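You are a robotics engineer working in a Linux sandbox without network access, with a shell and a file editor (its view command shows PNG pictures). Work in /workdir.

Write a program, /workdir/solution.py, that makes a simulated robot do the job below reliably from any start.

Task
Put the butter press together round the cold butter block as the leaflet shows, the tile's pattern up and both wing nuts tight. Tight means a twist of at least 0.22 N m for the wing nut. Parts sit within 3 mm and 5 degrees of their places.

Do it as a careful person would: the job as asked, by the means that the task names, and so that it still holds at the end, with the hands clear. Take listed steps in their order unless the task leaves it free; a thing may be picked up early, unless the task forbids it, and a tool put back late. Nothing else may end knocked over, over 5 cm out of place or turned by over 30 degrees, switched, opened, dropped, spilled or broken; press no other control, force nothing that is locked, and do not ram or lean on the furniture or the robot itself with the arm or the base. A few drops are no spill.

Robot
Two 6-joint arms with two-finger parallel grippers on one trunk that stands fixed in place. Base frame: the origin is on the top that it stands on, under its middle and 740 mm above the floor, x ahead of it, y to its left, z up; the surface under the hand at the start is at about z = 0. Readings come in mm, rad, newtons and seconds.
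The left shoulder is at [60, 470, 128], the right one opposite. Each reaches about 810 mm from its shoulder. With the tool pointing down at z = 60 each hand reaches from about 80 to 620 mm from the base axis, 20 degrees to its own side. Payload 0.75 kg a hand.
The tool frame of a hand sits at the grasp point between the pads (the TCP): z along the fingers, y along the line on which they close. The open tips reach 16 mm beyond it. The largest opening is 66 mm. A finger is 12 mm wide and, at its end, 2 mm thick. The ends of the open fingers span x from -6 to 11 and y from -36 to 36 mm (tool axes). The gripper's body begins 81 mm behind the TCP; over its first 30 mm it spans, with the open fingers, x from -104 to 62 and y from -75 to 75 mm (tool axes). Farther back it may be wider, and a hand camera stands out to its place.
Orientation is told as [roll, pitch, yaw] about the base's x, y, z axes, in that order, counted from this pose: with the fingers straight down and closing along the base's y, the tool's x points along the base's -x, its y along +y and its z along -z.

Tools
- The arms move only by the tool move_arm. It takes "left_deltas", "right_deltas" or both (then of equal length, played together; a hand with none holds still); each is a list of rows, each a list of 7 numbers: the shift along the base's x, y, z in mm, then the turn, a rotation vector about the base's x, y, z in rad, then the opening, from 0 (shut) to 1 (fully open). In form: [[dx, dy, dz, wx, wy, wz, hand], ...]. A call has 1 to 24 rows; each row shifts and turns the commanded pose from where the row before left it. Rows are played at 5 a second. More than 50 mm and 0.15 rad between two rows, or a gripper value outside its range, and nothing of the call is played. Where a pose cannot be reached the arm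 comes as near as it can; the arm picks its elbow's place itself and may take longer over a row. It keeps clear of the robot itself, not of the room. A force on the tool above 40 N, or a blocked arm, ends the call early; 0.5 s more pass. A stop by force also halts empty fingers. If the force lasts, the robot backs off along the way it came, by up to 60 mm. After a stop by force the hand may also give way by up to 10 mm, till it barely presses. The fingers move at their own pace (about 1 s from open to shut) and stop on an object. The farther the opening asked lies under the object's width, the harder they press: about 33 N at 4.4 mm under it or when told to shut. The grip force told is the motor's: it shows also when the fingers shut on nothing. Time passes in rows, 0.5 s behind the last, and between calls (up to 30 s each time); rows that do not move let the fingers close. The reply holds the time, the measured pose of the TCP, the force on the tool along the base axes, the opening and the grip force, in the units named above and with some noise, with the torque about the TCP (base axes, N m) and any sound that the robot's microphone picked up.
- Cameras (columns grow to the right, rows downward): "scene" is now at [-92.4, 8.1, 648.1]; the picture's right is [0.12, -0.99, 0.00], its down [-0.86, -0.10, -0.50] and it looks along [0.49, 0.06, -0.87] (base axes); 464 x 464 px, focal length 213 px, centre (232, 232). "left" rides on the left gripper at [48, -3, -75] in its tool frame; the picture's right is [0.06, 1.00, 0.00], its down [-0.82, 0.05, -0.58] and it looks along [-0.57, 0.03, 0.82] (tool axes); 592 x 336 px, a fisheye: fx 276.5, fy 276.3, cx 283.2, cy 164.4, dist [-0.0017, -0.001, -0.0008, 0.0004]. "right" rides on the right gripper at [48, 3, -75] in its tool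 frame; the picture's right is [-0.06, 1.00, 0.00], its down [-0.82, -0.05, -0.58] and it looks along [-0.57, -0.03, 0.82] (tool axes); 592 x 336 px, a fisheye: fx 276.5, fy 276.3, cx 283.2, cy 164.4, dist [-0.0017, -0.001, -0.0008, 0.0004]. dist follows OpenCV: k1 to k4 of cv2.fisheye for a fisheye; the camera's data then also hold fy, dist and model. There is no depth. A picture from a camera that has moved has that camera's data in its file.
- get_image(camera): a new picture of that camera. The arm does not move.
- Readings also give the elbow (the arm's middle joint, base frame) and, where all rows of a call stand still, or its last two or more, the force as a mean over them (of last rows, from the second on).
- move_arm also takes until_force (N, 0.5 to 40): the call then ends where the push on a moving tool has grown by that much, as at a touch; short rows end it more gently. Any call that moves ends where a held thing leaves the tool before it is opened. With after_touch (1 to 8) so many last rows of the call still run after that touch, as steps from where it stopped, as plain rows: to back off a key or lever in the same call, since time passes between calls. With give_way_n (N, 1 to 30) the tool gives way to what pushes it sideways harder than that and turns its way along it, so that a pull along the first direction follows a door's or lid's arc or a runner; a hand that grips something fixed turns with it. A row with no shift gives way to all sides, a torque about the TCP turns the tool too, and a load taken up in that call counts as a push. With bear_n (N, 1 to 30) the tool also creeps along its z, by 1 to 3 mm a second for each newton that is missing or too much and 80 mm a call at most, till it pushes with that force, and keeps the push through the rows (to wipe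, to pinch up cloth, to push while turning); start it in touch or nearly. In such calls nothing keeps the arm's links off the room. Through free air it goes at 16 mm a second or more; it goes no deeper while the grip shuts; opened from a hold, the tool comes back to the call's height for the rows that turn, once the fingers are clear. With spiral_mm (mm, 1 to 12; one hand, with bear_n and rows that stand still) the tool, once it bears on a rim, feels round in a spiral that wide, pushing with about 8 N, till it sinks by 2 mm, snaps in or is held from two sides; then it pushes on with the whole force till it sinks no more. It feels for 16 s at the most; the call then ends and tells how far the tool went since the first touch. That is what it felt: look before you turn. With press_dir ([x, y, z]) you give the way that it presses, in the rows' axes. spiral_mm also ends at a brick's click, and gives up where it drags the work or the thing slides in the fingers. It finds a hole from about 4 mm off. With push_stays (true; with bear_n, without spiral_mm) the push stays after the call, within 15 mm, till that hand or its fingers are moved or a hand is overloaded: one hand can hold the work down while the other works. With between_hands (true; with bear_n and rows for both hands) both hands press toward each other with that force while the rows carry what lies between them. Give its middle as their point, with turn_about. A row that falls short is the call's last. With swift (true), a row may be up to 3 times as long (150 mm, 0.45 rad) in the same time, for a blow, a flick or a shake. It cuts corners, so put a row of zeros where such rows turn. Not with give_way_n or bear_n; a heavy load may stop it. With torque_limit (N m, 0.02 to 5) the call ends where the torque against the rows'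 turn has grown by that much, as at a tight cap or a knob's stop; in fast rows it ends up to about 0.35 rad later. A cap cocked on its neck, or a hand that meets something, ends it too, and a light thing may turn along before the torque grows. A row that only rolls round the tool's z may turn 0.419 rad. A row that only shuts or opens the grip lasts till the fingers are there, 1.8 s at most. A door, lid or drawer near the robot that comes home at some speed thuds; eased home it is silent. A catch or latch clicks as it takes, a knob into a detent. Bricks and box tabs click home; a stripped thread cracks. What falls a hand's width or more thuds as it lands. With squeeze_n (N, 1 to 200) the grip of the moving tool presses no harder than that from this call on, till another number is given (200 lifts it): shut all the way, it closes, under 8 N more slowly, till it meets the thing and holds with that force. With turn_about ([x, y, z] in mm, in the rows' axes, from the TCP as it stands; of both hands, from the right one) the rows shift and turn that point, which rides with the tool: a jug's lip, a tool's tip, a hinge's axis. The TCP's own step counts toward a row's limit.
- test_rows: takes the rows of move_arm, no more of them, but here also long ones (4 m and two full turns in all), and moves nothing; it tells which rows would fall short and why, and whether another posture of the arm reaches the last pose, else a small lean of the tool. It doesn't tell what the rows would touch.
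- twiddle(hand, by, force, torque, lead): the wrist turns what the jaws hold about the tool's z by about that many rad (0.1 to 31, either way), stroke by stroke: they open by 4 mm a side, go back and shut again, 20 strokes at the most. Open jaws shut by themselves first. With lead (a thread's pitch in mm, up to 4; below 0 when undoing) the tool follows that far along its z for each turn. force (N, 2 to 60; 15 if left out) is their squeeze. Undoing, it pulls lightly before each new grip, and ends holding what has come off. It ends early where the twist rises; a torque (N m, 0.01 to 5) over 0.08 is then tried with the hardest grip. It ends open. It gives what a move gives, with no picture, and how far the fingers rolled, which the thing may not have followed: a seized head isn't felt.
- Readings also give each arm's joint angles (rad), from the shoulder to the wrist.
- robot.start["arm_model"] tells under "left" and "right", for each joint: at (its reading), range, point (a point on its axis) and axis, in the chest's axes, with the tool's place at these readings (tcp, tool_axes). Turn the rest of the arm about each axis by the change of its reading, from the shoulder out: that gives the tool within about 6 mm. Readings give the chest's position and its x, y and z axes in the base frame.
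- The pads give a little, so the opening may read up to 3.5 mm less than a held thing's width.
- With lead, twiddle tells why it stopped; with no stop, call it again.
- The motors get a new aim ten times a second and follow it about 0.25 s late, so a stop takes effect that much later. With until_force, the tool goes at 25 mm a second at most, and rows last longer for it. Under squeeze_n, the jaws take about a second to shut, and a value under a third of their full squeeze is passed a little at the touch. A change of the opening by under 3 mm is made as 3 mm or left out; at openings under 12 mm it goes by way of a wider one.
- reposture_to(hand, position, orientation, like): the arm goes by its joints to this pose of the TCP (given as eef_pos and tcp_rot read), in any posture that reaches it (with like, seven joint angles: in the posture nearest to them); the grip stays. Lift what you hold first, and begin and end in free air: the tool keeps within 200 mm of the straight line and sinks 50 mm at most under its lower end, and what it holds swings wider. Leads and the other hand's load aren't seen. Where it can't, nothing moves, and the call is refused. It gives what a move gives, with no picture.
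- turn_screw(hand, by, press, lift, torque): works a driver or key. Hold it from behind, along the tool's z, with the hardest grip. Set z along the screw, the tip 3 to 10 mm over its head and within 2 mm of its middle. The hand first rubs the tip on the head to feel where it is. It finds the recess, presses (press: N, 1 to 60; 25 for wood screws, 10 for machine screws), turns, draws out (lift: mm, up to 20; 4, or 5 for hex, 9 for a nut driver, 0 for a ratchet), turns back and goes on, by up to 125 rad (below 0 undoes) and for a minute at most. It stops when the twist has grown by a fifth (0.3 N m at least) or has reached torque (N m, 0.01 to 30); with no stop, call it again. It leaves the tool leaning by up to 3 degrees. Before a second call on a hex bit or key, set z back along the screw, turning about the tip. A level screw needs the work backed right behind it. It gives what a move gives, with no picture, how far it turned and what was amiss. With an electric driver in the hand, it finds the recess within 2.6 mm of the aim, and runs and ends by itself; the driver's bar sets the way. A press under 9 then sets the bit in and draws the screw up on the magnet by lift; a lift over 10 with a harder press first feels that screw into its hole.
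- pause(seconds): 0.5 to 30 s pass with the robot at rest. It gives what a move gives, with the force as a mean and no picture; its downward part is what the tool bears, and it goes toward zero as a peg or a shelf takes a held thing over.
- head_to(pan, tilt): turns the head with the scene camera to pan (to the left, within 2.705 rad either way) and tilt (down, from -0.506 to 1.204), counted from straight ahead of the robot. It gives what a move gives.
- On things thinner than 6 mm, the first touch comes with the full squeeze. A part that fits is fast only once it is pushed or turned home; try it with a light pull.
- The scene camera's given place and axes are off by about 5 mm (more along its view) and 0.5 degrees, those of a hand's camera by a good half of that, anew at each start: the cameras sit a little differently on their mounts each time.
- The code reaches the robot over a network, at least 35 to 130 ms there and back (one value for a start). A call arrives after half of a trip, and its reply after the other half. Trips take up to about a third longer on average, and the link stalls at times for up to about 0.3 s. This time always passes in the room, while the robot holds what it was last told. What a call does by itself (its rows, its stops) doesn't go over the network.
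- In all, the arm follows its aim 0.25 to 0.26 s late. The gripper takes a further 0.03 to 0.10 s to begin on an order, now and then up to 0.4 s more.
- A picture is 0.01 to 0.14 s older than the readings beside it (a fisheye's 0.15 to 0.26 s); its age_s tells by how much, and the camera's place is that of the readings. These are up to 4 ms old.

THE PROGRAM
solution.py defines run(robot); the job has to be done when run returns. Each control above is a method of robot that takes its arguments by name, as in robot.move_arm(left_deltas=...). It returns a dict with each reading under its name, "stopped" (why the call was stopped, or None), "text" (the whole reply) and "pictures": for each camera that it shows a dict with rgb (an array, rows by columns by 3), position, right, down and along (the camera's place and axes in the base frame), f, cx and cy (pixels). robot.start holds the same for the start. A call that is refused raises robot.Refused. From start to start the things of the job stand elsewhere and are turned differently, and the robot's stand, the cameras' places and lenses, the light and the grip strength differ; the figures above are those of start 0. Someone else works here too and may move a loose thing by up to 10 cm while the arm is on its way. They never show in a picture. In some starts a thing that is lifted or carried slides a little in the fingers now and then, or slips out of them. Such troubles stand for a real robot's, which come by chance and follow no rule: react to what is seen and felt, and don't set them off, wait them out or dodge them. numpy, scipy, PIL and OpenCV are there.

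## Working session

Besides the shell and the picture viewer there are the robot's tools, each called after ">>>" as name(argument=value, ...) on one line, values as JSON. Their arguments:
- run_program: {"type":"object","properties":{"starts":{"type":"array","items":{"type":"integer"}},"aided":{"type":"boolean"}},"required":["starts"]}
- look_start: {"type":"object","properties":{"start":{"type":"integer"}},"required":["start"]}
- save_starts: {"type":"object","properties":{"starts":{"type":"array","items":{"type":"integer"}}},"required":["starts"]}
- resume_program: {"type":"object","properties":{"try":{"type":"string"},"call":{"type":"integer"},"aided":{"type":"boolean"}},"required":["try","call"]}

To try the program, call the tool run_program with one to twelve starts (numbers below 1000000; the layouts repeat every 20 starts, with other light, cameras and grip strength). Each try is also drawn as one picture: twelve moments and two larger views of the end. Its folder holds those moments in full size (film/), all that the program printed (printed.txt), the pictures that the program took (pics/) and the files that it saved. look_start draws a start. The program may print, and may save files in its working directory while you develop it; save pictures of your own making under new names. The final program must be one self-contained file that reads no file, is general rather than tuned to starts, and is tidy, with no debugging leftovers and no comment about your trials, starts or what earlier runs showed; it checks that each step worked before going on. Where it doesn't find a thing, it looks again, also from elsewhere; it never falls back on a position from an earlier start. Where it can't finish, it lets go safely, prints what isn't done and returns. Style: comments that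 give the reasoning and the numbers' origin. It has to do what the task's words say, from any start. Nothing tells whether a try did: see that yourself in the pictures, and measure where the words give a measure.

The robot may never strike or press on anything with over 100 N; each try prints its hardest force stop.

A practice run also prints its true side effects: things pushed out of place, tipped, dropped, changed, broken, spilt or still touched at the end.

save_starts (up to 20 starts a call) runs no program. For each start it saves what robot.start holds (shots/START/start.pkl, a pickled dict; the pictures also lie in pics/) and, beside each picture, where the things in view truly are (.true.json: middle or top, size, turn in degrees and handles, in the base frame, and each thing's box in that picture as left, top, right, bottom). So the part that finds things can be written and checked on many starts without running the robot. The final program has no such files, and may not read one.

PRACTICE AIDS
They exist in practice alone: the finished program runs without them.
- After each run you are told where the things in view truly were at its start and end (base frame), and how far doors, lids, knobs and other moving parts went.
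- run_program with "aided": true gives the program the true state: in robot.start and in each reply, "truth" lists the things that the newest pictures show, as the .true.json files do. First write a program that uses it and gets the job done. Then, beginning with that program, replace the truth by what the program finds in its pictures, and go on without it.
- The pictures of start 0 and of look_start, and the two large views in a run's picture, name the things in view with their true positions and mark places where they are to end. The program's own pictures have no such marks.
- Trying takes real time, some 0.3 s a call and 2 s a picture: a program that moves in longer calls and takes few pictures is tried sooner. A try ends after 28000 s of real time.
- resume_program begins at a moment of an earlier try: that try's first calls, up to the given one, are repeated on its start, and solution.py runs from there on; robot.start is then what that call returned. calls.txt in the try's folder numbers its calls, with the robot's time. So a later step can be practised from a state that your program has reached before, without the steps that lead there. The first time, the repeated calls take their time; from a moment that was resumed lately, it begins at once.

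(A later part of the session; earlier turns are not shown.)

```bash
cd /workdir/dev; cat p2_vision.py; cat t67.py
```

```text
from p1_arm import *  # DEV

# ---------------------------------------------------------------------------
# Shapes, and fitting their edges to a picture
# ---------------------------------------------------------------------------


class Shape:
    """A solid of plates (a convex outline in x and z, counterclockwise, and its
    two faces' y) and upright cylinders (x, y, radius, z0, z1), less cuts and
    bores of the same kinds, with points strewn along its edges."""

    def __init__(self, plates=(), rounds=(), cuts=(), bores=(), lines=(), spacing=3.0):
        self.rounds = np.reshape([*rounds, *bores], (-1, 5)).astype(float)
        self.signs = np.repeat([1, -1, 1, -1], [len(plates), len(cuts), len(rounds), len(bores)])
        self.flanks, self.spacing = rounds, spacing
        faces, seams = [], []
        for outline, *sides in (*plates, *cuts):
            near, far = (np.insert(np.array(outline, float), 1, y, axis=1) for y in sides)
            along = np.roll(near, -1, axis=0) - near
            out = np.cross((0, 1, 0), along) / np.linalg.norm(along, axis=1, keepdims=True)
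            planes = np.r_[np.c_[out, np.sum(out * near, 1)], [(0, -1, 0, -sides[0]), (0, 1, 0, sides[1])]]
            faces.append(np.resize(planes, (8, 4)))
            for i in range(len(near)):
                seams += [(near[i], near[i] + along[i], out[i], planes[-2, :3]),
                          (far[i], far[i] + along[i], out[i], planes[-1, :3]), (near[i], far[i], out[i], out[i - 1])]
        self.faces = np.reshape(faces, (-1, 8, 4))
        points, ways = [], []
        for a, b, first, second in seams:
            on, way = self.strew(a, b)
            keep = self.is_edge(on, first, second)
            points.append(on[keep]), ways.append(way[keep])
        for x, y, radius, *levels in self.rounds:
            angle = np.linspace(0, 2 * np.pi, max(16, int(2 * np.pi * radius / spacing)), False)
            out = np.c_[np.cos(angle), np.sin(angle), 0 * angle]
            for z in levels:
                on = radius * out + (x, y, z)
                keep = self.is_edge(on, out, np.eye(3)[2])
                points.append(on[keep]), ways.append(np.cross(out, (0, 0, 1))[keep])
        for ends in lines:
            on, way = self.strew(*np.array(ends, float))
            points.append(on), ways.append(way)
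        self.points, self.ways = np.vstack(points), np.vstack(ways)
        self.middle, self.half = (self.points.min(0) + self.points.max(0)) / 2, np.ptp(self.points, axis=0) / 2

    def strew(self, a, b):
        length = np.linalg.norm(b - a)
        count = max(2, int(length / self.spacing))
        share = (np.arange(count)[:, None] + 0.5) / count
        return a + share * (b - a), np.tile((b - a) / length, (count, 1))

    def across_faces(self, vectors):
        return np.tensordot(vectors, self.faces[..., :3], (1, 2))

    def holds(self, points):
        p = points[:, None]
        in_plate = np.all(self.across_faces(points) < self.faces[..., 3], axis=2)
        x, y, radius, low, high = self.rounds.T
        in_round = (np.hypot(p[..., 0] - x, p[..., 1] - y) < radius) & (p[..., 2] > low) & (p[..., 2] < high)
        return np.c_[in_plate, in_round] @ self.signs > 0

    def is_edge(self, points, a, b):
        """Of the four quarters round a true edge, one or three are solid."""
        return sum(self.holds(points + 0.1 * (i * a + j * b)) * 1 for i in (-1, 1) for j in (-1, 1)) % 2 == 1

    def hides(self, points, eye):
        """Whether the line of sight to each point runs through the solid."""
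        p, ray = points[:, None], (eye - points + 1e-6)[:, None]
        outward = self.across_faces(ray[:, 0])
        cross = (self.faces[..., 3] - self.across_faces(points)) / outward
        enter, leave = np.where(outward < 0, cross, 0).max(2), np.where(outward > 0, cross, 1).min(2)
        off, flat = p[..., :2] - self.rounds[:, :2], ray[..., :2]
        square = np.sum(flat * flat, 2)
        middle = -np.sum(off * flat, 2) / square
        half = np.sqrt(np.maximum(middle ** 2 - (np.sum(off * off, 2) - self.rounds[:, 2] ** 2) / square, 0))
        a, b = (self.rounds[:, 3] - p[..., 2]) / ray[..., 2], (self.rounds[:, 4] - p[..., 2]) / ray[..., 2]
        enter = np.c_[enter, np.maximum(middle - half, np.minimum(a, b))]
        leave = np.c_[leave, np.minimum(middle + half, np.maximum(a, b))]
        inside = np.maximum(np.minimum(leave, 1) - np.maximum(enter, 0), 0) @ self.signs
        return inside * np.linalg.norm(ray[:, 0], axis=1) > 0.3

    def edges(self, eye):
        """The edge points that an eye sees, and the way the edge runs at each."""
        points, ways = [self.points], [self.ways]
        for x, y, radius, low, high in self.flanks:
            toward = np.arctan2(eye[1] - y, eye[0] - x)
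            aside = np.arccos(min(1, radius / (np.hypot(eye[0] - x, eye[1] - y) + 1e-6)))
            for angle in (toward - aside, toward + aside):
                foot = np.array([x + radius * np.cos(angle), y + radius * np.sin(angle), 0])
                on, way = self.strew(foot + (0, 0, low), foot + (0, 0, high))
                points.append(on), ways.append(way)
        points, ways = np.vstack(points), np.vstack(ways)
        seen = ~self.hides(points, eye)
        return points[seen], ways[seen]


def sample(image, pixels, how=cv2.INTER_LINEAR):
    """The image's values at an array of pixel places (a by b by 2)."""
    return cv2.remap(image, pixels.astype(np.float32), None, how)


# A fit's pose; the share of the edges in view that agree with it; the share
# of the edges that are in view; and what it tells, as an information matrix.
Fit = namedtuple("Fit", "place score share told")
# A tint is a range of red less green and one of green less blue, both as
# shares of the sum of the three.
ANY_TINT = (-1.0, 1.0), (-1.0, 1.0)


class Picture:
    """A hand camera's picture, and where the camera was."""

    def __init__(self, data, camera=np.eye(4)):
        self.data, self.camera, self.rgb = data, camera, data["rgb"]
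        self.focal, self.centre = np.float32([[data["f"], data["fy"]], [data["cx"], data["cy"]]])
        self.dist = np.float32(data["dist"])
        # The lens leaves the corners black, beyond about 1.06 rad from the axis.
        self.free = np.zeros(self.rgb.shape[:2], np.uint8)
        cv2.circle(self.free, tuple(map(int, self.centre)), int(1.06 * data["f"]), 1, -1)
        self.free[:3] = self.free[-3:] = self.free[:, :3] = self.free[:, -3:] = 0
        # Shapes, with their poses, that may stand in front of what is looked for.
        self.others = []

    def project(self, points):
        return self.lens(apply(inv(self.camera), points))

    def lens(self, points):
        """Pixels of points in the camera's axes, by OpenCV's fisheye model."""
        radius = np.hypot(points[..., 0], points[..., 1]) + 1e-9
        angle = np.arctan2(radius, points[..., 2])
        k, square = self.dist, np.minimum(angle * angle, 1.7)
        bent = angle * (1 + square * (k[0] + square * (k[1] + square * (k[2] + square * k[3]))))
        return points[..., :2] * (bent / radius)[..., None] * self.focal + self.centre

    def cover(self, points, margin=3):
        """The free part of the picture, less the outline round these points."""
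        hull = cv2.convexHull(np.rint(self.project(points)).astype(np.int32))
        free = cv2.fillConvexPoly(self.free.copy(), hull, 0)
        return cv2.polylines(free, [hull], True, 0, 2 * margin)

    def outline(self, shape, place):
        """A shape's edge points in free view, their pixels and normals, and
        their share of all that face the camera."""
        points, ways = shape.edges((inv(place) @ self.camera)[:3, 3])
        pixels = self.project(apply(place, points))
        along = self.project(apply(place, points + 0.1 * ways)) - pixels
        along /= np.linalg.norm(along, axis=1, keepdims=True) + 1e-12
        seen = sample(self.free, pixels[None], cv2.INTER_NEAREST)[0] > 0
        for other, where in self.others:
            seen[seen] = ~other.hides(apply(inv(where) @ place, points[seen]), (inv(where) @ self.camera)[:3, 3])
        return points[seen], pixels[seen], along[seen] @ [[0, 1], [-1, 0]], seen.mean()

    def near(self, tint):
        """1 within 3 px of a tint, else 0."""
        red, green, blue = cv2.GaussianBlur(np.float32(self.rgb), (0, 0), 1).transpose(2, 0, 1)
        chroma = np.dstack([red - green, green - blue]) / (red + green + blue + 30)[..., None]
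        return cv2.dilate(cv2.inRange(chroma, *zip(*tint)), np.ones((7, 7))) / np.float32(255)

    @lru_cache(maxsize=12)
    def slopes(self, blur=0):
        """The slopes of the three colours to the right and downward. They
        count against the brightness round them, so that shade hides no edge."""
        if blur:
            return [cv2.GaussianBlur(image, (0, 0), blur) for image in self.slopes()]
        rgb = np.float32(self.rgb)
        smooth = cv2.GaussianBlur(rgb, (0, 0), 0.7)
        gain = 20 / (cv2.GaussianBlur(rgb @ np.full(3, 1 / 3, np.float32), (0, 0), 6)[..., None] + 40)
        return [cv2.Sobel(smooth, -1, 1, 0) * gain, cv2.Sobel(smooth, -1, 0, 1) * gain]

    def match(self, pixels, normals, reach):
        """For each edge point, how far along its normal the picture has an
        edge (a near and strong one is preferred), how clear that is, and on
        which side it is brighter."""
        steps = np.arange(-2 * reach - 1, 2 * reach + 1.1, 0.5)
        across = pixels[:, None] + steps[:, None] * normals[:, None]
        along = normals[:, None] @ [[0, 1], [-1, 0]]
        slope_across = sum(sample(image, across + offset * along, cv2.INTER_CUBIC) * normals[:, axis, None, None]
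                           for offset in (-1, 0, 1) for axis, image in enumerate(self.slopes()))
        strength = np.linalg.norm(slope_across, axis=2) / 3
        before, here, after = strength[:, :-2], strength[:, 1:-1], strength[:, 2:]
        merit = ((here > before) & (here >= after)) * here / (here + 10) * np.exp(-0.5 * (steps[1:-1] / reach) ** 2)
        best = np.arange(len(pixels)), merit.argmax(1)
        before, here, after, found = before[best], here[best], after[best], merit[best] > 0
        offset = steps[best[1] + 1] + found * 0.25 * (before - after) / np.minimum(before - 2 * here + after, -1e-6)
        bright_side = slope_across[best[0], best[1] + 1].sum(1) / (27 ** 0.5 * here + 1e-6)
        return offset, found * here ** 2 / (here ** 2 + 25), bright_side


def fit(pictures, shape, guess, doubt, start=None, farthest=2.5):
    """The pose near a guess at which a shape's edges lie on the pictures'.
    `doubt` is the guess's spread: three turns and three shifts, along the
    shape's axes and about its middle."""
    # A seventh unknown is how far bright faces spill over their edges, in px.
    place, prior = guess if start is None else start, np.diag(1 / np.square([*doubt, 0.25]))
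    middle = shift(*shape.middle)
    for reach in (*np.geomspace(farthest, 1, int(2 * farthest) + 1), 1):
        rows, shares = [], []
        for picture in pictures:
            points, pixels, normals, share = picture.outline(shape, place)
            shares.append(share)
            if len(points) >= 12:
                offset, clear, bright_side = picture.match(pixels, normals, reach)
                moved = picture.project(apply(place, points[:, None] + 0.01 * np.eye(3)))
                pull = np.einsum("nij,nj->ni", moved - pixels[:, None], normals) / 0.01
                # Neighbouring points err alike, so all count as 60 of 0.4 px.
                worth = np.full(len(points), min(1, 60 / len(points)) / 0.4 ** 2)
                rows.append(np.c_[offset, clear, worth, np.cross(points - shape.middle, pull), pull, -bright_side])
        if not rows:
            return Fit(guess, 0.0, 0.0, np.zeros((6, 6)))
        (offset, clear, worth), jacobian = np.vstack(rows)[:, :3].T, np.vstack(rows)[:, 3:]
        step, away = np.zeros(7), np.r_[six(inv(guess @ middle) @ place @ middle), 0]
        for _ in range(3):
            weight = worth * clear / (1 + (2 * (offset - jacobian @ step) / reach) ** 2)
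            told = jacobian.T @ (weight[:, None] * jacobian)
            step = np.linalg.solve(told + prior, jacobian.T @ (weight * offset) - prior @ away)
        place = place @ middle @ nudge(step[:6]) @ inv(middle)
    return Fit(place, float(np.mean(clear * np.exp(-(offset - jacobian @ step) ** 2))), max(shares), told[:6, :6])


def lattice(pictures, shape, guess, doubt, size=20000, tries=4):
    """Tries a lattice of poses out to twice the doubt. Returns the best few
    that differ, as (merit, pose), and the lattice's pitch in px."""
    views = []
    for picture in pictures:
        points, pixels, normals, _ = picture.outline(shape, guess)
        if len(points) >= 12:
            every = slice(None, None, len(points) * len(pictures) // 120 + 1)
            views.append((picture, points[every] - shape.middle, pixels[every], normals[every]))
    if not views:
        return [(0.0, guess)], 1.5
    middle = guess @ shift(*shape.middle)
    # How the points move across their edges with each of the six freedoms;
    # the lattice runs along the mixes of these that move them most.
    moves = np.vstack([np.transpose([np.sum((picture.project(apply(middle @ nudge(step), points)) - pixels) * normals, 1)
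                                     for step in 0.01 * np.diag(doubt)]) / 0.01
                       for picture, points, pixels, normals in views])
    _, sizes, mixes = np.linalg.svd(moves / np.sqrt(len(moves)), full_matrices=False)
    pitch = 1.5
    while np.prod(2 * np.rint(2 * sizes / pitch) + 1) > size:
        pitch *= 1.05
    grid = np.meshgrid(*[np.arange(-n, n + 1) * 2 / (n + 0.5) for n in np.rint(2 * sizes / pitch)])
    mixed = np.stack(grid, -1).reshape(-1, 6)
    steps = mixed @ mixes * doubt
    spun = Rotation.from_rotvec(steps[:, :3]).as_matrix()
    merit = np.zeros(len(steps))
    for (picture, points, _, normals), first in product(views, range(0, len(steps), 1000)):
        some, seen = slice(first, first + 1000), inv(picture.camera) @ middle
        where = picture.lens(np.float32(points) @ np.float32(seen[:3, :3] @ spun[some]).transpose(0, 2, 1)
                             + np.float32(apply(seen, steps[some, None, 3:])))
        across = sum(sample(image, where) * np.float32(normals[:, axis, None])
                     for axis, image in enumerate(picture.slopes(round(2 * pitch) / 4)))
        strength = np.sqrt(np.einsum("ijk,ijk->ij", across, across))
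        free = sample(picture.free, where, cv2.INTER_NEAREST)
        merit[some] += np.where(free, strength / (strength + 12 / pitch), 0.2).sum(1) / len(moves)
    found = []
    for _ in range(min(tries, len(merit))):
        best = merit.argmax()
        found.append((merit[best], middle @ nudge(steps[best]) @ shift(*-shape.middle)))
        merit[np.linalg.norm((mixed - mixed[best]) * sizes, axis=1) < 2.5] = 0
    return found, pitch


def search(pictures, shape, guess, doubt, tries=4, size=20000):
    """As fit, for a guess too rough for it."""
    starts, pitch = lattice(pictures, shape, guess, doubt, size, tries)
    return best_of(fit(pictures, shape, guess, doubt, start, pitch + 1) for _, start in starts)


def best_of(fits):
    return max(fits, key=lambda found: found.score)


def orient(pictures, shape, middle, turns, doubt, tries=5):
    """As search, for a thing that may lie in any of several ways."""
    starts = [(*found[0], pitch) for found, pitch in (
        lattice(pictures, shape, shift(*middle) @ way @ shift(*-shape.middle), doubt, 1500, 1) for way in turns)]
    starts.sort(key=lambda start: -start[0])
    return best_of(search(pictures, shape, place, np.multiply(doubt, [1, 1, 1, 0.5, 0.5, 0.5]), 2, 3000)
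                   for _, place, _ in starts[:tries])


def edge_maps(pictures, grid, tint):
    """How clear an edge of each of eight directions, beside a tint, is at each
    point of a grid in the room. In the mean over the pictures, only edges that
    really lie at the grid's height stay sharp."""
    total, count = np.zeros((8, *grid.shape[:2]), np.float32), np.zeros(grid.shape[:2], np.float32)
    for picture in pictures:
        pixels = picture.project(grid).astype(np.float32)
        steep = picture.camera[2, 3] - grid[..., 2] > 0.65 * np.linalg.norm(grid[..., :2] - picture.camera[:2, 3], axis=2)
        free = steep & (sample(picture.free, pixels, cv2.INTER_NEAREST) > 0)
        # The picture's slopes, turned from its own axes to the grid's.
        slopes = [sample(image, pixels)[free] for image in picture.slopes()]
        ways = [np.gradient(pixels, axis=axis)[free] for axis in (0, 1)]
        scale = np.sqrt(np.sum(np.square(ways), (0, 2)) / 2)[:, None] + 1e-6
        gx, gy = ((slopes[0] * way[:, :1] + slopes[1] * way[:, 1:]) / scale for way in ways)
        xx, xy, yy = np.sum([gx * gx, gx * gy, gy * gy], 2) * sample(picture.near(tint), pixels)[free]
        for i, angle in enumerate(np.arange(8) * np.pi / 8):
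            along = np.maximum((xx - yy) * np.cos(2 * angle) + 2 * xy * np.sin(2 * angle), 0) / (xx + yy + 60)
            total[i][free] += along * along
        count += free
    return (total + 0.02) / (count + 0.3)


def scan(pictures, shape, attitude, ground, count, turns=2, tint=ANY_TINT):
    """The likeliest poses of a shape on a grid of ground points, by the
    outline that it has from above. Returns (merit, pose) pairs."""
    cell = ground[1, 0, 0] - ground[0, 0, 0]
    attitude = shift(*-apply(attitude, shape.middle) * (1, 1, 0) - (0, 0, apply(attitude, shape.points)[:, 2].min())) @ attitude
    points, ways = shape.edges(apply(inv(attitude), (0, 0, 5000)))
    points, ways = apply(attitude, points), ways @ attitude[:3, :3].T
    level = np.percentile(points[:, 2], 75)
    keep = np.flatnonzero((np.abs(points[:, 2] - level) < 6) & (np.abs(ways[:, 2]) < 0.5))
    keep = keep[::len(keep) // 70 + 1]
    reach = int(np.linalg.norm(points[keep, :2], axis=1).max() / cell) + 2
    maps = [np.pad(cv2.GaussianBlur(cv2.dilate(image, np.ones((2, 2))), (0, 0), 0.6), reach)
            for image in edge_maps(pictures, ground + (0, 0, level), tint)]
    rows, columns = ground.shape[:2]
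    yaws = np.linspace(0, 2 * np.pi / turns, int(4 * reach / turns) + 1, False)
    best, best_yaw = np.zeros((2, rows, columns), np.float32)
    for yaw in yaws:
        cells = np.rint(apply(turn(z=yaw), points[keep])[:, :2] / cell).astype(int) + reach
        bins = np.rint((np.arctan2(ways[keep, 1], ways[keep, 0]) + yaw) * 8 / np.pi + 4).astype(int) % 8
        merit = sum(maps[i][row:row + rows, column:column + columns] for i, (row, column) in zip(bins, cells)) / len(keep)
        best_yaw[merit > best], best = yaw, np.maximum(merit, best)
    found = []
    for _ in range(count):
        row, column = np.unravel_index(best.argmax(), best.shape)
        found.append((best[row, column], shift(*ground[row, column]) @ turn(z=best_yaw[row, column]) @ attitude))
        cv2.circle(best, (int(column), int(row)), int(20 / cell), 0, -1)
    return found
from t63 import *
import copy,glob
def yellow(p):
    red,green,blue=cv2.GaussianBlur(np.float32(p.rgb),(0,0),0.7).transpose(2,0,1)
    y=((red+green)/2-blue-1.8*np.abs(red-green))/((red+green+blue)/3+30)
    y=cv2.morphologyEx(y,cv2.MORPH_OPEN,np.ones((3,3)))
    q=copy.copy(p);q.rgb=np.repeat((np.clip((y-0.005)/0.2,0,1)**0.7*200+20)[...,None],3,2);return q
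if __name__=='__main__':
  kind=KINDS[1];kind.tint=ANY_TINT;kind.plain=0.16
  for f in sorted(glob.glob('/tmp/sv_*.pkl'))[int(sys.argv[1])::2]:
    run=f[8:-4]
    job,P,tr=cached(run);t=[t for t in tr if 'block' in t['name']][0]
    job.loose=[]
    for k in (5,0):
        job.loose.append(max(job.suspects(job.right,P['right'],KINDS[k],[np.eye(4)]),key=lambda p:p[0])[1])
    S=job.suspects(job.right,[yellow(p) for p in P['right']],kind,[np.eye(4)])
    print(run,t['centre'],*[f"{s:.2f}@{np.linalg.norm(p.middle-t['centre']):.0f}"+(f"/{(np.degrees(heading(p.place))-t['yaw']+90)%180-90:.0f}" if np.linalg.norm(p.middle-t['centre'])<30 else '') for s,p in sorted(S,key=lambda p:-p[0])])
```

```bash
cd /workdir/dev; cat p5_table.py
```

```text
from p4_hand import *  # DEV

# ---------------------------------------------------------------------------
# The table: where things are, and where there is room
# ---------------------------------------------------------------------------

# Views (x, y outward, yaw toward the middle, lean) in which a hand sees every
# spot of its half of the table, and of the middle, at least twice.
VIEWS = [(150, 410, 1.2, -0.3), (190, 370, -0.1, -0.3), (370, 390, -0.6, -0.3), (430, 360, -0.5, -0.3),
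         (320, 300, -0.8, -0.3), (280, 200, 0.0, -0.3), (360, 150, 1.0, -0.3), (320, 130, 1.8, -0.3),
         (230, 110, 1.2, -0.3), (250, 160, 0.7, 0.3)]


def column(radius, height):
    return np.array([apply(spin, (radius, 0, z)) for spin in ring(radius // 2) for z in range(0, height + 1, 15)])


# The post that carries the head; the room round an arm's foot that the robot
# won't let a hand into; the pegs' holder round each of its holes; and points
# that fill the gripper's room.
FOOT_RADIUS = 122
POST, ARM_FOOT, HOLDER = column(27, 450), column(FOOT_RADIUS, 60), column(16, 15) + (0, 0, 11)
GRIPPER = np.mgrid[-100:70:20, -70:71:20, -200:20:20].reshape(3, -1).T
GRIPPER = GRIPPER[gripper_depth(GRIPPER, FULL_OPENING) > 0]

# The doubt about the base's pose when a hand comes to it in a new posture.
ROUGHLY = (0.01, 0.01, 0.01, 3, 3, 2)

# A pose for the tool with its cost, the width that it meets there, its opening
# on the way, the pose of the part that it takes, and whether it has to feel
# for the ground.
Grip = namedtuple("Grip", "cost tool width opening place low", defaults=[0, FULL_OPENING, None, False])


def grid(hand, cell, first=-160):
    """Points on the table, from beyond its middle to a hand's own side."""
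    ys = np.sort(hand.outward * np.arange(first, 630, cell))
    return np.stack(np.meshgrid(np.arange(40, 640, cell), ys, 0.0, indexing="ij"), -1)[:, :, 0]


def fit_freely(picture, shape, guess, doubt):
    """A fit that owes nothing to its guess."""
    return fit([picture], shape, search([picture], shape, guess, doubt).place, ANY_POSE)


def best_views(pictures, shape, place, count=4):
    """The pictures that show the most of a shape at a pose."""
    worth = {picture: picture.outline(shape, place)[3] / distance(picture.camera, place) ** 2 for picture in pictures}
    return sorted(pictures, key=worth.get)[-count:]


class Table:
    def __init__(self, robot):
        self.robot, readings = robot, dict(robot.start)
        self.hands = self.right, self.left = [Hand(robot, side, readings) for side in ("right", "left")]
        self.mats, self.leaflet, self.holes = [], None, []
        self.loose, self.placed = [], []
        # Spots where a kind was thought to be, and was not.
        self.blanks = []
        # The tool's poses in all grips and near looks so far. If one of them
        # has to be done again, it is best done from elsewhere.
        self.tried = []
        # Where a part went astray last.
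        self.astray = np.zeros(3)
        self.random = np.random.default_rng(0)

    def other(self, hand):
        return self.left if hand is self.right else self.right

    def hand_for(self, kind):
        return self.left if kind.side == "left" else self.right

    def hand_to_fetch(self, part, hand):
        """A hand, unless it can hardly reach a part and the other is nearer."""
        return hand if hand.gap(part.middle) < max(self.other(hand).gap(part.middle), 570) else self.other(hand)

    # -- Room ---------------------------------------------------------------

    def ground(self, points):
        """The height of the table, or of a mat, under points."""
        on = [np.all(np.abs(apply(inv(mat), points)[..., :2]) < MAT.half[:2] + 1.5, -1) for mat in self.mats]
        return MAT_TOP * np.any(on, 0)

    def things(self, hand, *but):
        """The shape and pose of the base and of all parts that are not held."""
        return ([(BASE, hand.base)] + [(part.kind.shape, hand.base @ part.place) for part in self.placed if part not in but]
                + [(part.kind.shape, part.place) for part in self.loose if part not in but])

    def obstacles(self, hand, *but):
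        """Points of all that a hand must keep clear of."""
        return np.vstack([apply(place, shape.points[::2]) for shape, place in self.things(hand, *but)]
                         + [HOLDER + hole for hole in self.holes]
                         + [apply(self.leaflet, CARD), POST, ARM_FOOT + hand.shoulder * (1, 1, 0),
                            apply(self.other(hand).tool, GRIPPER)])

    def trouble(self, hand, tool, opening, obstacles):
        """How much speaks against a pose: up to 5 is nothing to worry about."""
        depth = gripper_depth(apply(inv(tool), obstacles), opening).max()
        corners = apply(tool, BODY_CORNERS)
        depth = max(depth, 5 - np.min(corners[:, 2] - self.ground(corners)))
        again = sum(distance(tool, old) < 10 and np.sum(tool[:3, :3] * old[:3, :3]) > 2.98 for old in self.tried)
        return hand.strain(tool) + 2 * max(depth + 5, 0) + 10 * max(depth, 0) + 5 * again

    def choose(self, hand, grips, *but):
        """The best of some grips, with its trouble added to its cost."""
        obstacles, best = self.obstacles(hand, *but), Grip(np.inf, None)
        for grip in sorted(grips, key=lambda grip: grip.cost):
            if grip.cost < best.cost:
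                cost = grip.cost + self.trouble(hand, grip.tool, grip.opening, obstacles)
                best = grip._replace(cost=cost) if cost < best.cost else best
        return best

    def go(self, hand, goal, opening=None):
        """Travels to a pose, as low as 15 mm of room all round allows, so that
        a load that slips has no long fall."""
        obstacles = self.obstacles(hand)

        def is_clear(tool):
            clear = gripper_depth(apply(inv(tool), obstacles), FULL_OPENING).max() < -15
            if hand.held:
                shape = hand.held.shape
                beyond = np.abs(apply(inv(tool @ hand.grip), obstacles) - shape.middle) - shape.half
                clear &= beyond.max(1).min() > 15
            return clear

        # The boards stand 72 mm high; no loose part is higher, wherever it is.
        height = next((height for height in (90, 125)
                       if all(is_clear(hand.true(aim)) for aim in hand.route(goal, height)[1])), CLEAR_HEIGHT)
        hand.travel(goal, opening, height)

    # -- The first look round -----------------------------------------------

    def view(self, hand, x, y, yaw, lean, vary):
        """Goes to a survey view, or to one somewhat off it."""
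        x, y, z, yaw = np.array([x, y, 240, yaw]) + vary * self.random.uniform(-1, 1, 4) * (25, 25, 20, 0.3)
        hand.travel(shift(x, y * hand.outward, z) @ pointing_down(-yaw * hand.outward, lean), FULL_OPENING)

    def sight_base(self, hand, pictures):
        """Sightings of the base. Each one betters the hand's calibration, and
        with that the guess for the next."""
        hits = [(*scan([picture], BASE, np.eye(4), grid(hand, 4), 1)[0], picture) for picture in pictures]
        views = []
        for _, place, picture in sorted(hits, key=lambda hit: -hit[0]):
            if not views:
                # Both hands must mean the same end of it.
                if self.other(hand).base is not None and (inv(self.other(hand).base) @ place)[0, 0] < 0:
                    place = place @ turn(z=np.pi)
                found = fit_freely(picture, BASE, place, [0.04, 0.04, 0.03, 5, 5, 8])
            else:
                found = fit_freely(picture, BASE, hand.base, [0.015, 0.015, 0.025, 7, 7, 3])
            if found.score > 0.6 and found.share > 0.3:
                views.append(sighting(picture, BASE, found))
                hand.base, = calibrate([hand], [(BASE, views)])
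                hand.update(pictures)
        log("base", hand.side, len(views))
        return views

    def sight_mat(self, hand, pictures):
        # The table's corner looks much like one.
        place = best_of(search(best_views(pictures, MAT, place), MAT, place, [0.005, 0.005, 0.03, 4, 4, 2])
                        for _, place in scan(pictures, MAT, np.eye(4), grid(hand, 4, 140), 6)).place
        fits = {picture: fit_freely(picture, MAT, place, [0.005, 0.005, 0.005, 2, 2, 2]) for picture in pictures}
        return [sighting(picture, MAT, found) for picture, found in fits.items() if found.score > 0.6 and found.share > 0.3]

    def survey(self):
        """Calibrates both hands on the base and the mats, and finds all things."""
        pictures, base, mats = {}, [], []
        for hand in self.hands:
            hand.park()
        for hand in self.hands:
            for vary in (0, 1, 1):
                pictures[hand] = []
                for view in VIEWS:
                    self.view(hand, *view, vary)
                    pictures[hand].append(hand.snap())
                hand.park()
                hand.find_mount(pictures[hand])
                views, mat = self.sight_base(hand, pictures[hand]), self.sight_mat(hand, pictures[hand])
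                if len(views) > 1 and len(mat) > 1:
                    break
            else:
                raise Mishap(f"the {hand.side} hand does not find the base and its mat")
            base += views
            mats.append((MAT, mat))
        base, *self.mats = calibrate(self.hands, [(BASE, base), *mats])
        for hand in self.hands:
            hand.base = base
            hand.update(pictures[hand])
        # The leaflet faces the robot from some 200 mm behind the base.
        guess = shift(x=base[0, 3] + 195)
        views = best_views(sum(pictures.values(), []), LEAFLET, guess, 5)
        found = search(views, LEAFLET, guess, [0.001, 0.001, 0.02, 35, 45, 0.1], 8, 40000)
        self.leaflet = found.place
        log("leaflet", found.score, mm(found.place), "base", mm(base), *[(hand.offsets * 1e3).round() for hand in self.hands])
        for hand in self.hands:
            self.find_parts(hand, pictures[hand])
        self.holes = [part.middle * (1, 1, 0) for part in self.loose if part.kind.shape is PEG]

    # -- Finding parts ------------------------------------------------------

    def missing(self, kind):
        held = sum(hand.held is kind for hand in self.hands)
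        return len(kind.seats) - held - sum(part.kind is kind for part in self.loose + self.placed)

    def suspects(self, hand, pictures, kind, rests):
        """What looks like a part of a kind in some pictures, as (score, part).
        All that is known is blanked out of them first."""
        shape, ground, found = kind.shape, grid(hand, 2), []
        ground[..., 2] = self.ground(ground)
        known = [apply(place, other.points[other.points[:, 2] < 70]) for other, place in self.things(hand)]
        for picture, points in product(pictures, [apply(self.leaflet, CARD), *known]):
            picture.free = picture.cover(points)
        for rest in rests:
            for _, place in scan(pictures, shape, rest, ground, self.missing(kind) + 3, min(kind.alike(rest), 2), kind.tint):
                # A mat's edge tilts a part that lies across it.
                tilt = min(6 / shape.half[0], 0.12)
                seen = search(best_views(pictures, shape, place), shape, place, [tilt, tilt, 0.06, 2, 2, 2], 2, 3000)
                part = Part(kind, seen.place)
                if hand.gap(part.middle) > FOOT_RADIUS:
                    found.append((seen.score * min(seen.share / 0.6, 1), part))
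        # From so far off, a part shows less plainly than from near by.
        return [(score, part) for score, part in found if score > kind.plain - 0.15]

    def find_parts(self, hand, pictures):
        """Notes the parts that are laid out on a hand's side, the largest first."""
        for kind in sorted(KINDS, key=lambda kind: -kind.shape.half.max()):
            if self.hand_for(kind) is hand:
                rests = [rest for rest, _ in kind.rests][:None if kind.shape in (COLLAR, NUT) else 1]
                for _, part in sorted(self.suspects(hand, pictures, kind, rests), key=lambda pair: -pair[0]):
                    if self.missing(kind) and all(np.linalg.norm(part.middle - other.middle) > 22 for other in self.loose):
                        log(" found", kind.name, _, part.middle.round(), slope(part.place), DEV.truth(part))
                        self.loose.append(part)

    def look_for(self, kind):
        """Looks round till a part of a kind is found and borne out from near
        by. What is nearest to where it went astray comes first."""
        near = self.astray

        def promise(pair):
            score, part = pair
            blanks = sum(other is kind and np.linalg.norm(spot - part.middle) < 20 for other, spot in self.blanks)
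            return score - 0.25 * blanks - min(np.hypot(*(part.middle - near)[:2]), 400) / 1500

        for hand in sorted(self.hands, key=lambda hand: hand.gap(near)) * 2:
            self.other(hand).park()
            pictures = []
            for view in sorted(VIEWS, key=lambda view: np.hypot(view[0] - near[0], view[1] * hand.outward - near[1])):
                self.view(hand, *view, vary=1)
                pictures.append(hand.look())
                if len(pictures) in (5, len(VIEWS)):
                    suspects = [pair for pair in self.suspects(hand, pictures, kind, [rest for rest, _ in kind.rests])
                                if self.hand_to_fetch(pair[1], hand) is hand]
                    for _ in range(min(len(suspects), 2)):
                        score, part = max(suspects, key=promise)
                        log(" suspect", kind.name, score, promise((score, part)), part.middle.round(), slope(part.place), DEV.truth(part))
                        self.blanks.append((kind, part.middle))
                        if self.inspect(hand, part):
                            return self.loose.append(part)
        raise Mishap(f"a {kind.name} is nowhere to be seen")

    def look_at(self, hand, part, before=None):
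        """Goes to where a hand sees a part obliquely and with little in the
        way, from another side than in a picture before."""
        shape, things = part.kind.shape, self.things(hand, part)
        rise = max(part.points[:, 2].max() - part.middle[2] + 45, 55)
        views = []
        for yaw, lean in product(np.arange(16) * np.pi / 8, (0, 0.3, 0.6)):
            tool = shift(*part.middle) @ pointing_down(yaw, lean) @ shift(20, 0, -17 - rise)
            eye = (tool @ hand.mount)[:3, 3]
            points = apply(part.place, shape.edges(apply(inv(part.place), eye))[0][::4])
            hidden = np.any([other.hides(apply(inv(place), points), apply(inv(place), eye)) for other, place in things], 0)
            alike = 20 * max(np.cos(heading(tool) - heading(before.read)) + 0.2, 0) if before else 0
            views.append(Grip(lean + 20 * hidden.mean() + alike, tool))
        self.tried.append(self.choose(hand, views).tool)
        self.go(hand, self.tried[-1], FULL_OPENING)

    def inspect(self, hand, part):
        """Finds just how a loose part lies, from near by and from two sides.
        Tells whether it is there."""
        kind, shape, pictures = part.kind, part.kind.shape, []
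        for _ in range(2):
            self.look_at(hand, part, *pictures)
            pictures.append(hand.look())
            pictures[-1].others = self.things(hand, part)
        tilt = min(4 / shape.half[0], 0.12)
        found = search(pictures, shape, part.place, [tilt, tilt, tilt, 4, 4, 3])
        if shape in (COLLAR, NUT) or found.score < kind.plain:
            turns = [spin @ rest for rest, _ in kind.rests
                     for spin in ring(16 // kind.alike(rest) + 1, 2 * np.pi / kind.alike(rest))]
            found = best_of([found, orient(pictures, shape, part.middle, turns, [0.12, 0.12, 0.12, 5, 5, 4])])
        for picture in pictures: DEV.draw(self, picture, shape, found.place)  # DEV
        log(" seen", found.score, (apply(found.place, shape.middle) - part.middle).round(), "slope", slope(found.place), DEV.truth(Part(kind, found.place)))
        if found.score < kind.plain:
            return False
        part.place = found.place
        # A slope is an error of the fit if the ground is even, or if it is slight.
        if slope(part.place) < (0.35 if np.ptp(self.ground(part.points)) == 0 else 2.5 / shape.half[0]):
            part.place = shift(*part.middle) @ turn(z=heading(part.place)) @ shift(*-shape.middle)
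        return True

    def lose(self, part):
        self.loose.remove(part)
        self.blanks.append((part.kind, part.middle))
        self.astray = part.middle
        raise Mishap(f"the {part.kind.name} is not where it was")

    # -- Looking at the press -----------------------------------------------

    def load(self, hand):
        """The pose of what a hand holds, counted from the base."""
        return inv(hand.base) @ hand.tool @ hand.grip

    def hide(self, picture, but=None):
        """Tells a picture what stands in the way, all but a part or a hand's load."""
        base = picture.hand.base
        picture.others = [(BASE, base)] + [(part.kind.shape, base @ part.place) for part in self.placed if part is not but]
        picture.others += [(hand.held.shape, base @ self.load(hand)) for hand in self.hands if hand.held and hand is not but]
        return picture

    def single_out_base(self, picture):
        """Readies a picture for finding the base, and returns the shape to
        look for. The bar hides much of the base, so it has to stand in for that."""
        bar = next((part for part in self.placed if part.kind.shape is BAR), None)
        self.hide(picture, bar).others.pop(0)
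        return BASE_AND_BAR if bar else BASE

    def see_base(self, hand, doubt=(0.006, 0.006, 0.008, 2, 2, 1.5)):
        """Takes a picture, and from it where the base is for this hand."""
        picture = hand.look()
        shape = self.single_out_base(picture)
        found = search([picture], shape, hand.base, doubt)
        for widen in (4, 10):
            if found.score < 0.6:
                rough = search([picture], shape, hand.base, np.multiply(doubt, [1, 1, widen, widen, widen, 1]), 8)
                moved = search([picture], shape, rough.place, doubt)
                found = moved if moved.score > found.score + 0.12 else found
        if found.score < 0.6 or distance(found.place, hand.base) > 4: log("  base", hand.side, found.score, mm(inv(hand.base) @ found.place))  # DEV
        DEV.draw(self, picture, shape, found.place)  # DEV
        if found.score < 0.38:
            raise Mishap("the base is not where it was")
        hand.base = found.place
        return picture

    def find_base(self):
        """Looks for the base from above, wherever it may have got to."""
        for hand in self.hands:
            self.other(hand).park()
            for view in VIEWS[::-1]:
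                self.view(hand, *view, vary=1)
                picture, known = hand.look(), hand.base
                for _, place in [(0, known)] + scan([picture], BASE, np.eye(4), grid(hand, 4), 2):
                    hand.base = place @ turn(z=np.pi * ((inv(known) @ place)[0, 0] < 0))
                    found = search([picture], self.single_out_base(picture), hand.base, [0.01, 0.01, 0.04, 5, 5, 2])
                    hand.base = known
                    if found.score > 0.62 and found.share > 0.2:
                        return self.base_moved(hand, found.place)
        raise Mishap("the base is nowhere to be seen")

    def base_moved(self, hand, place):
        self.other(hand).base = flat(place @ inv(hand.base) @ self.other(hand).base)
        hand.base = place
```

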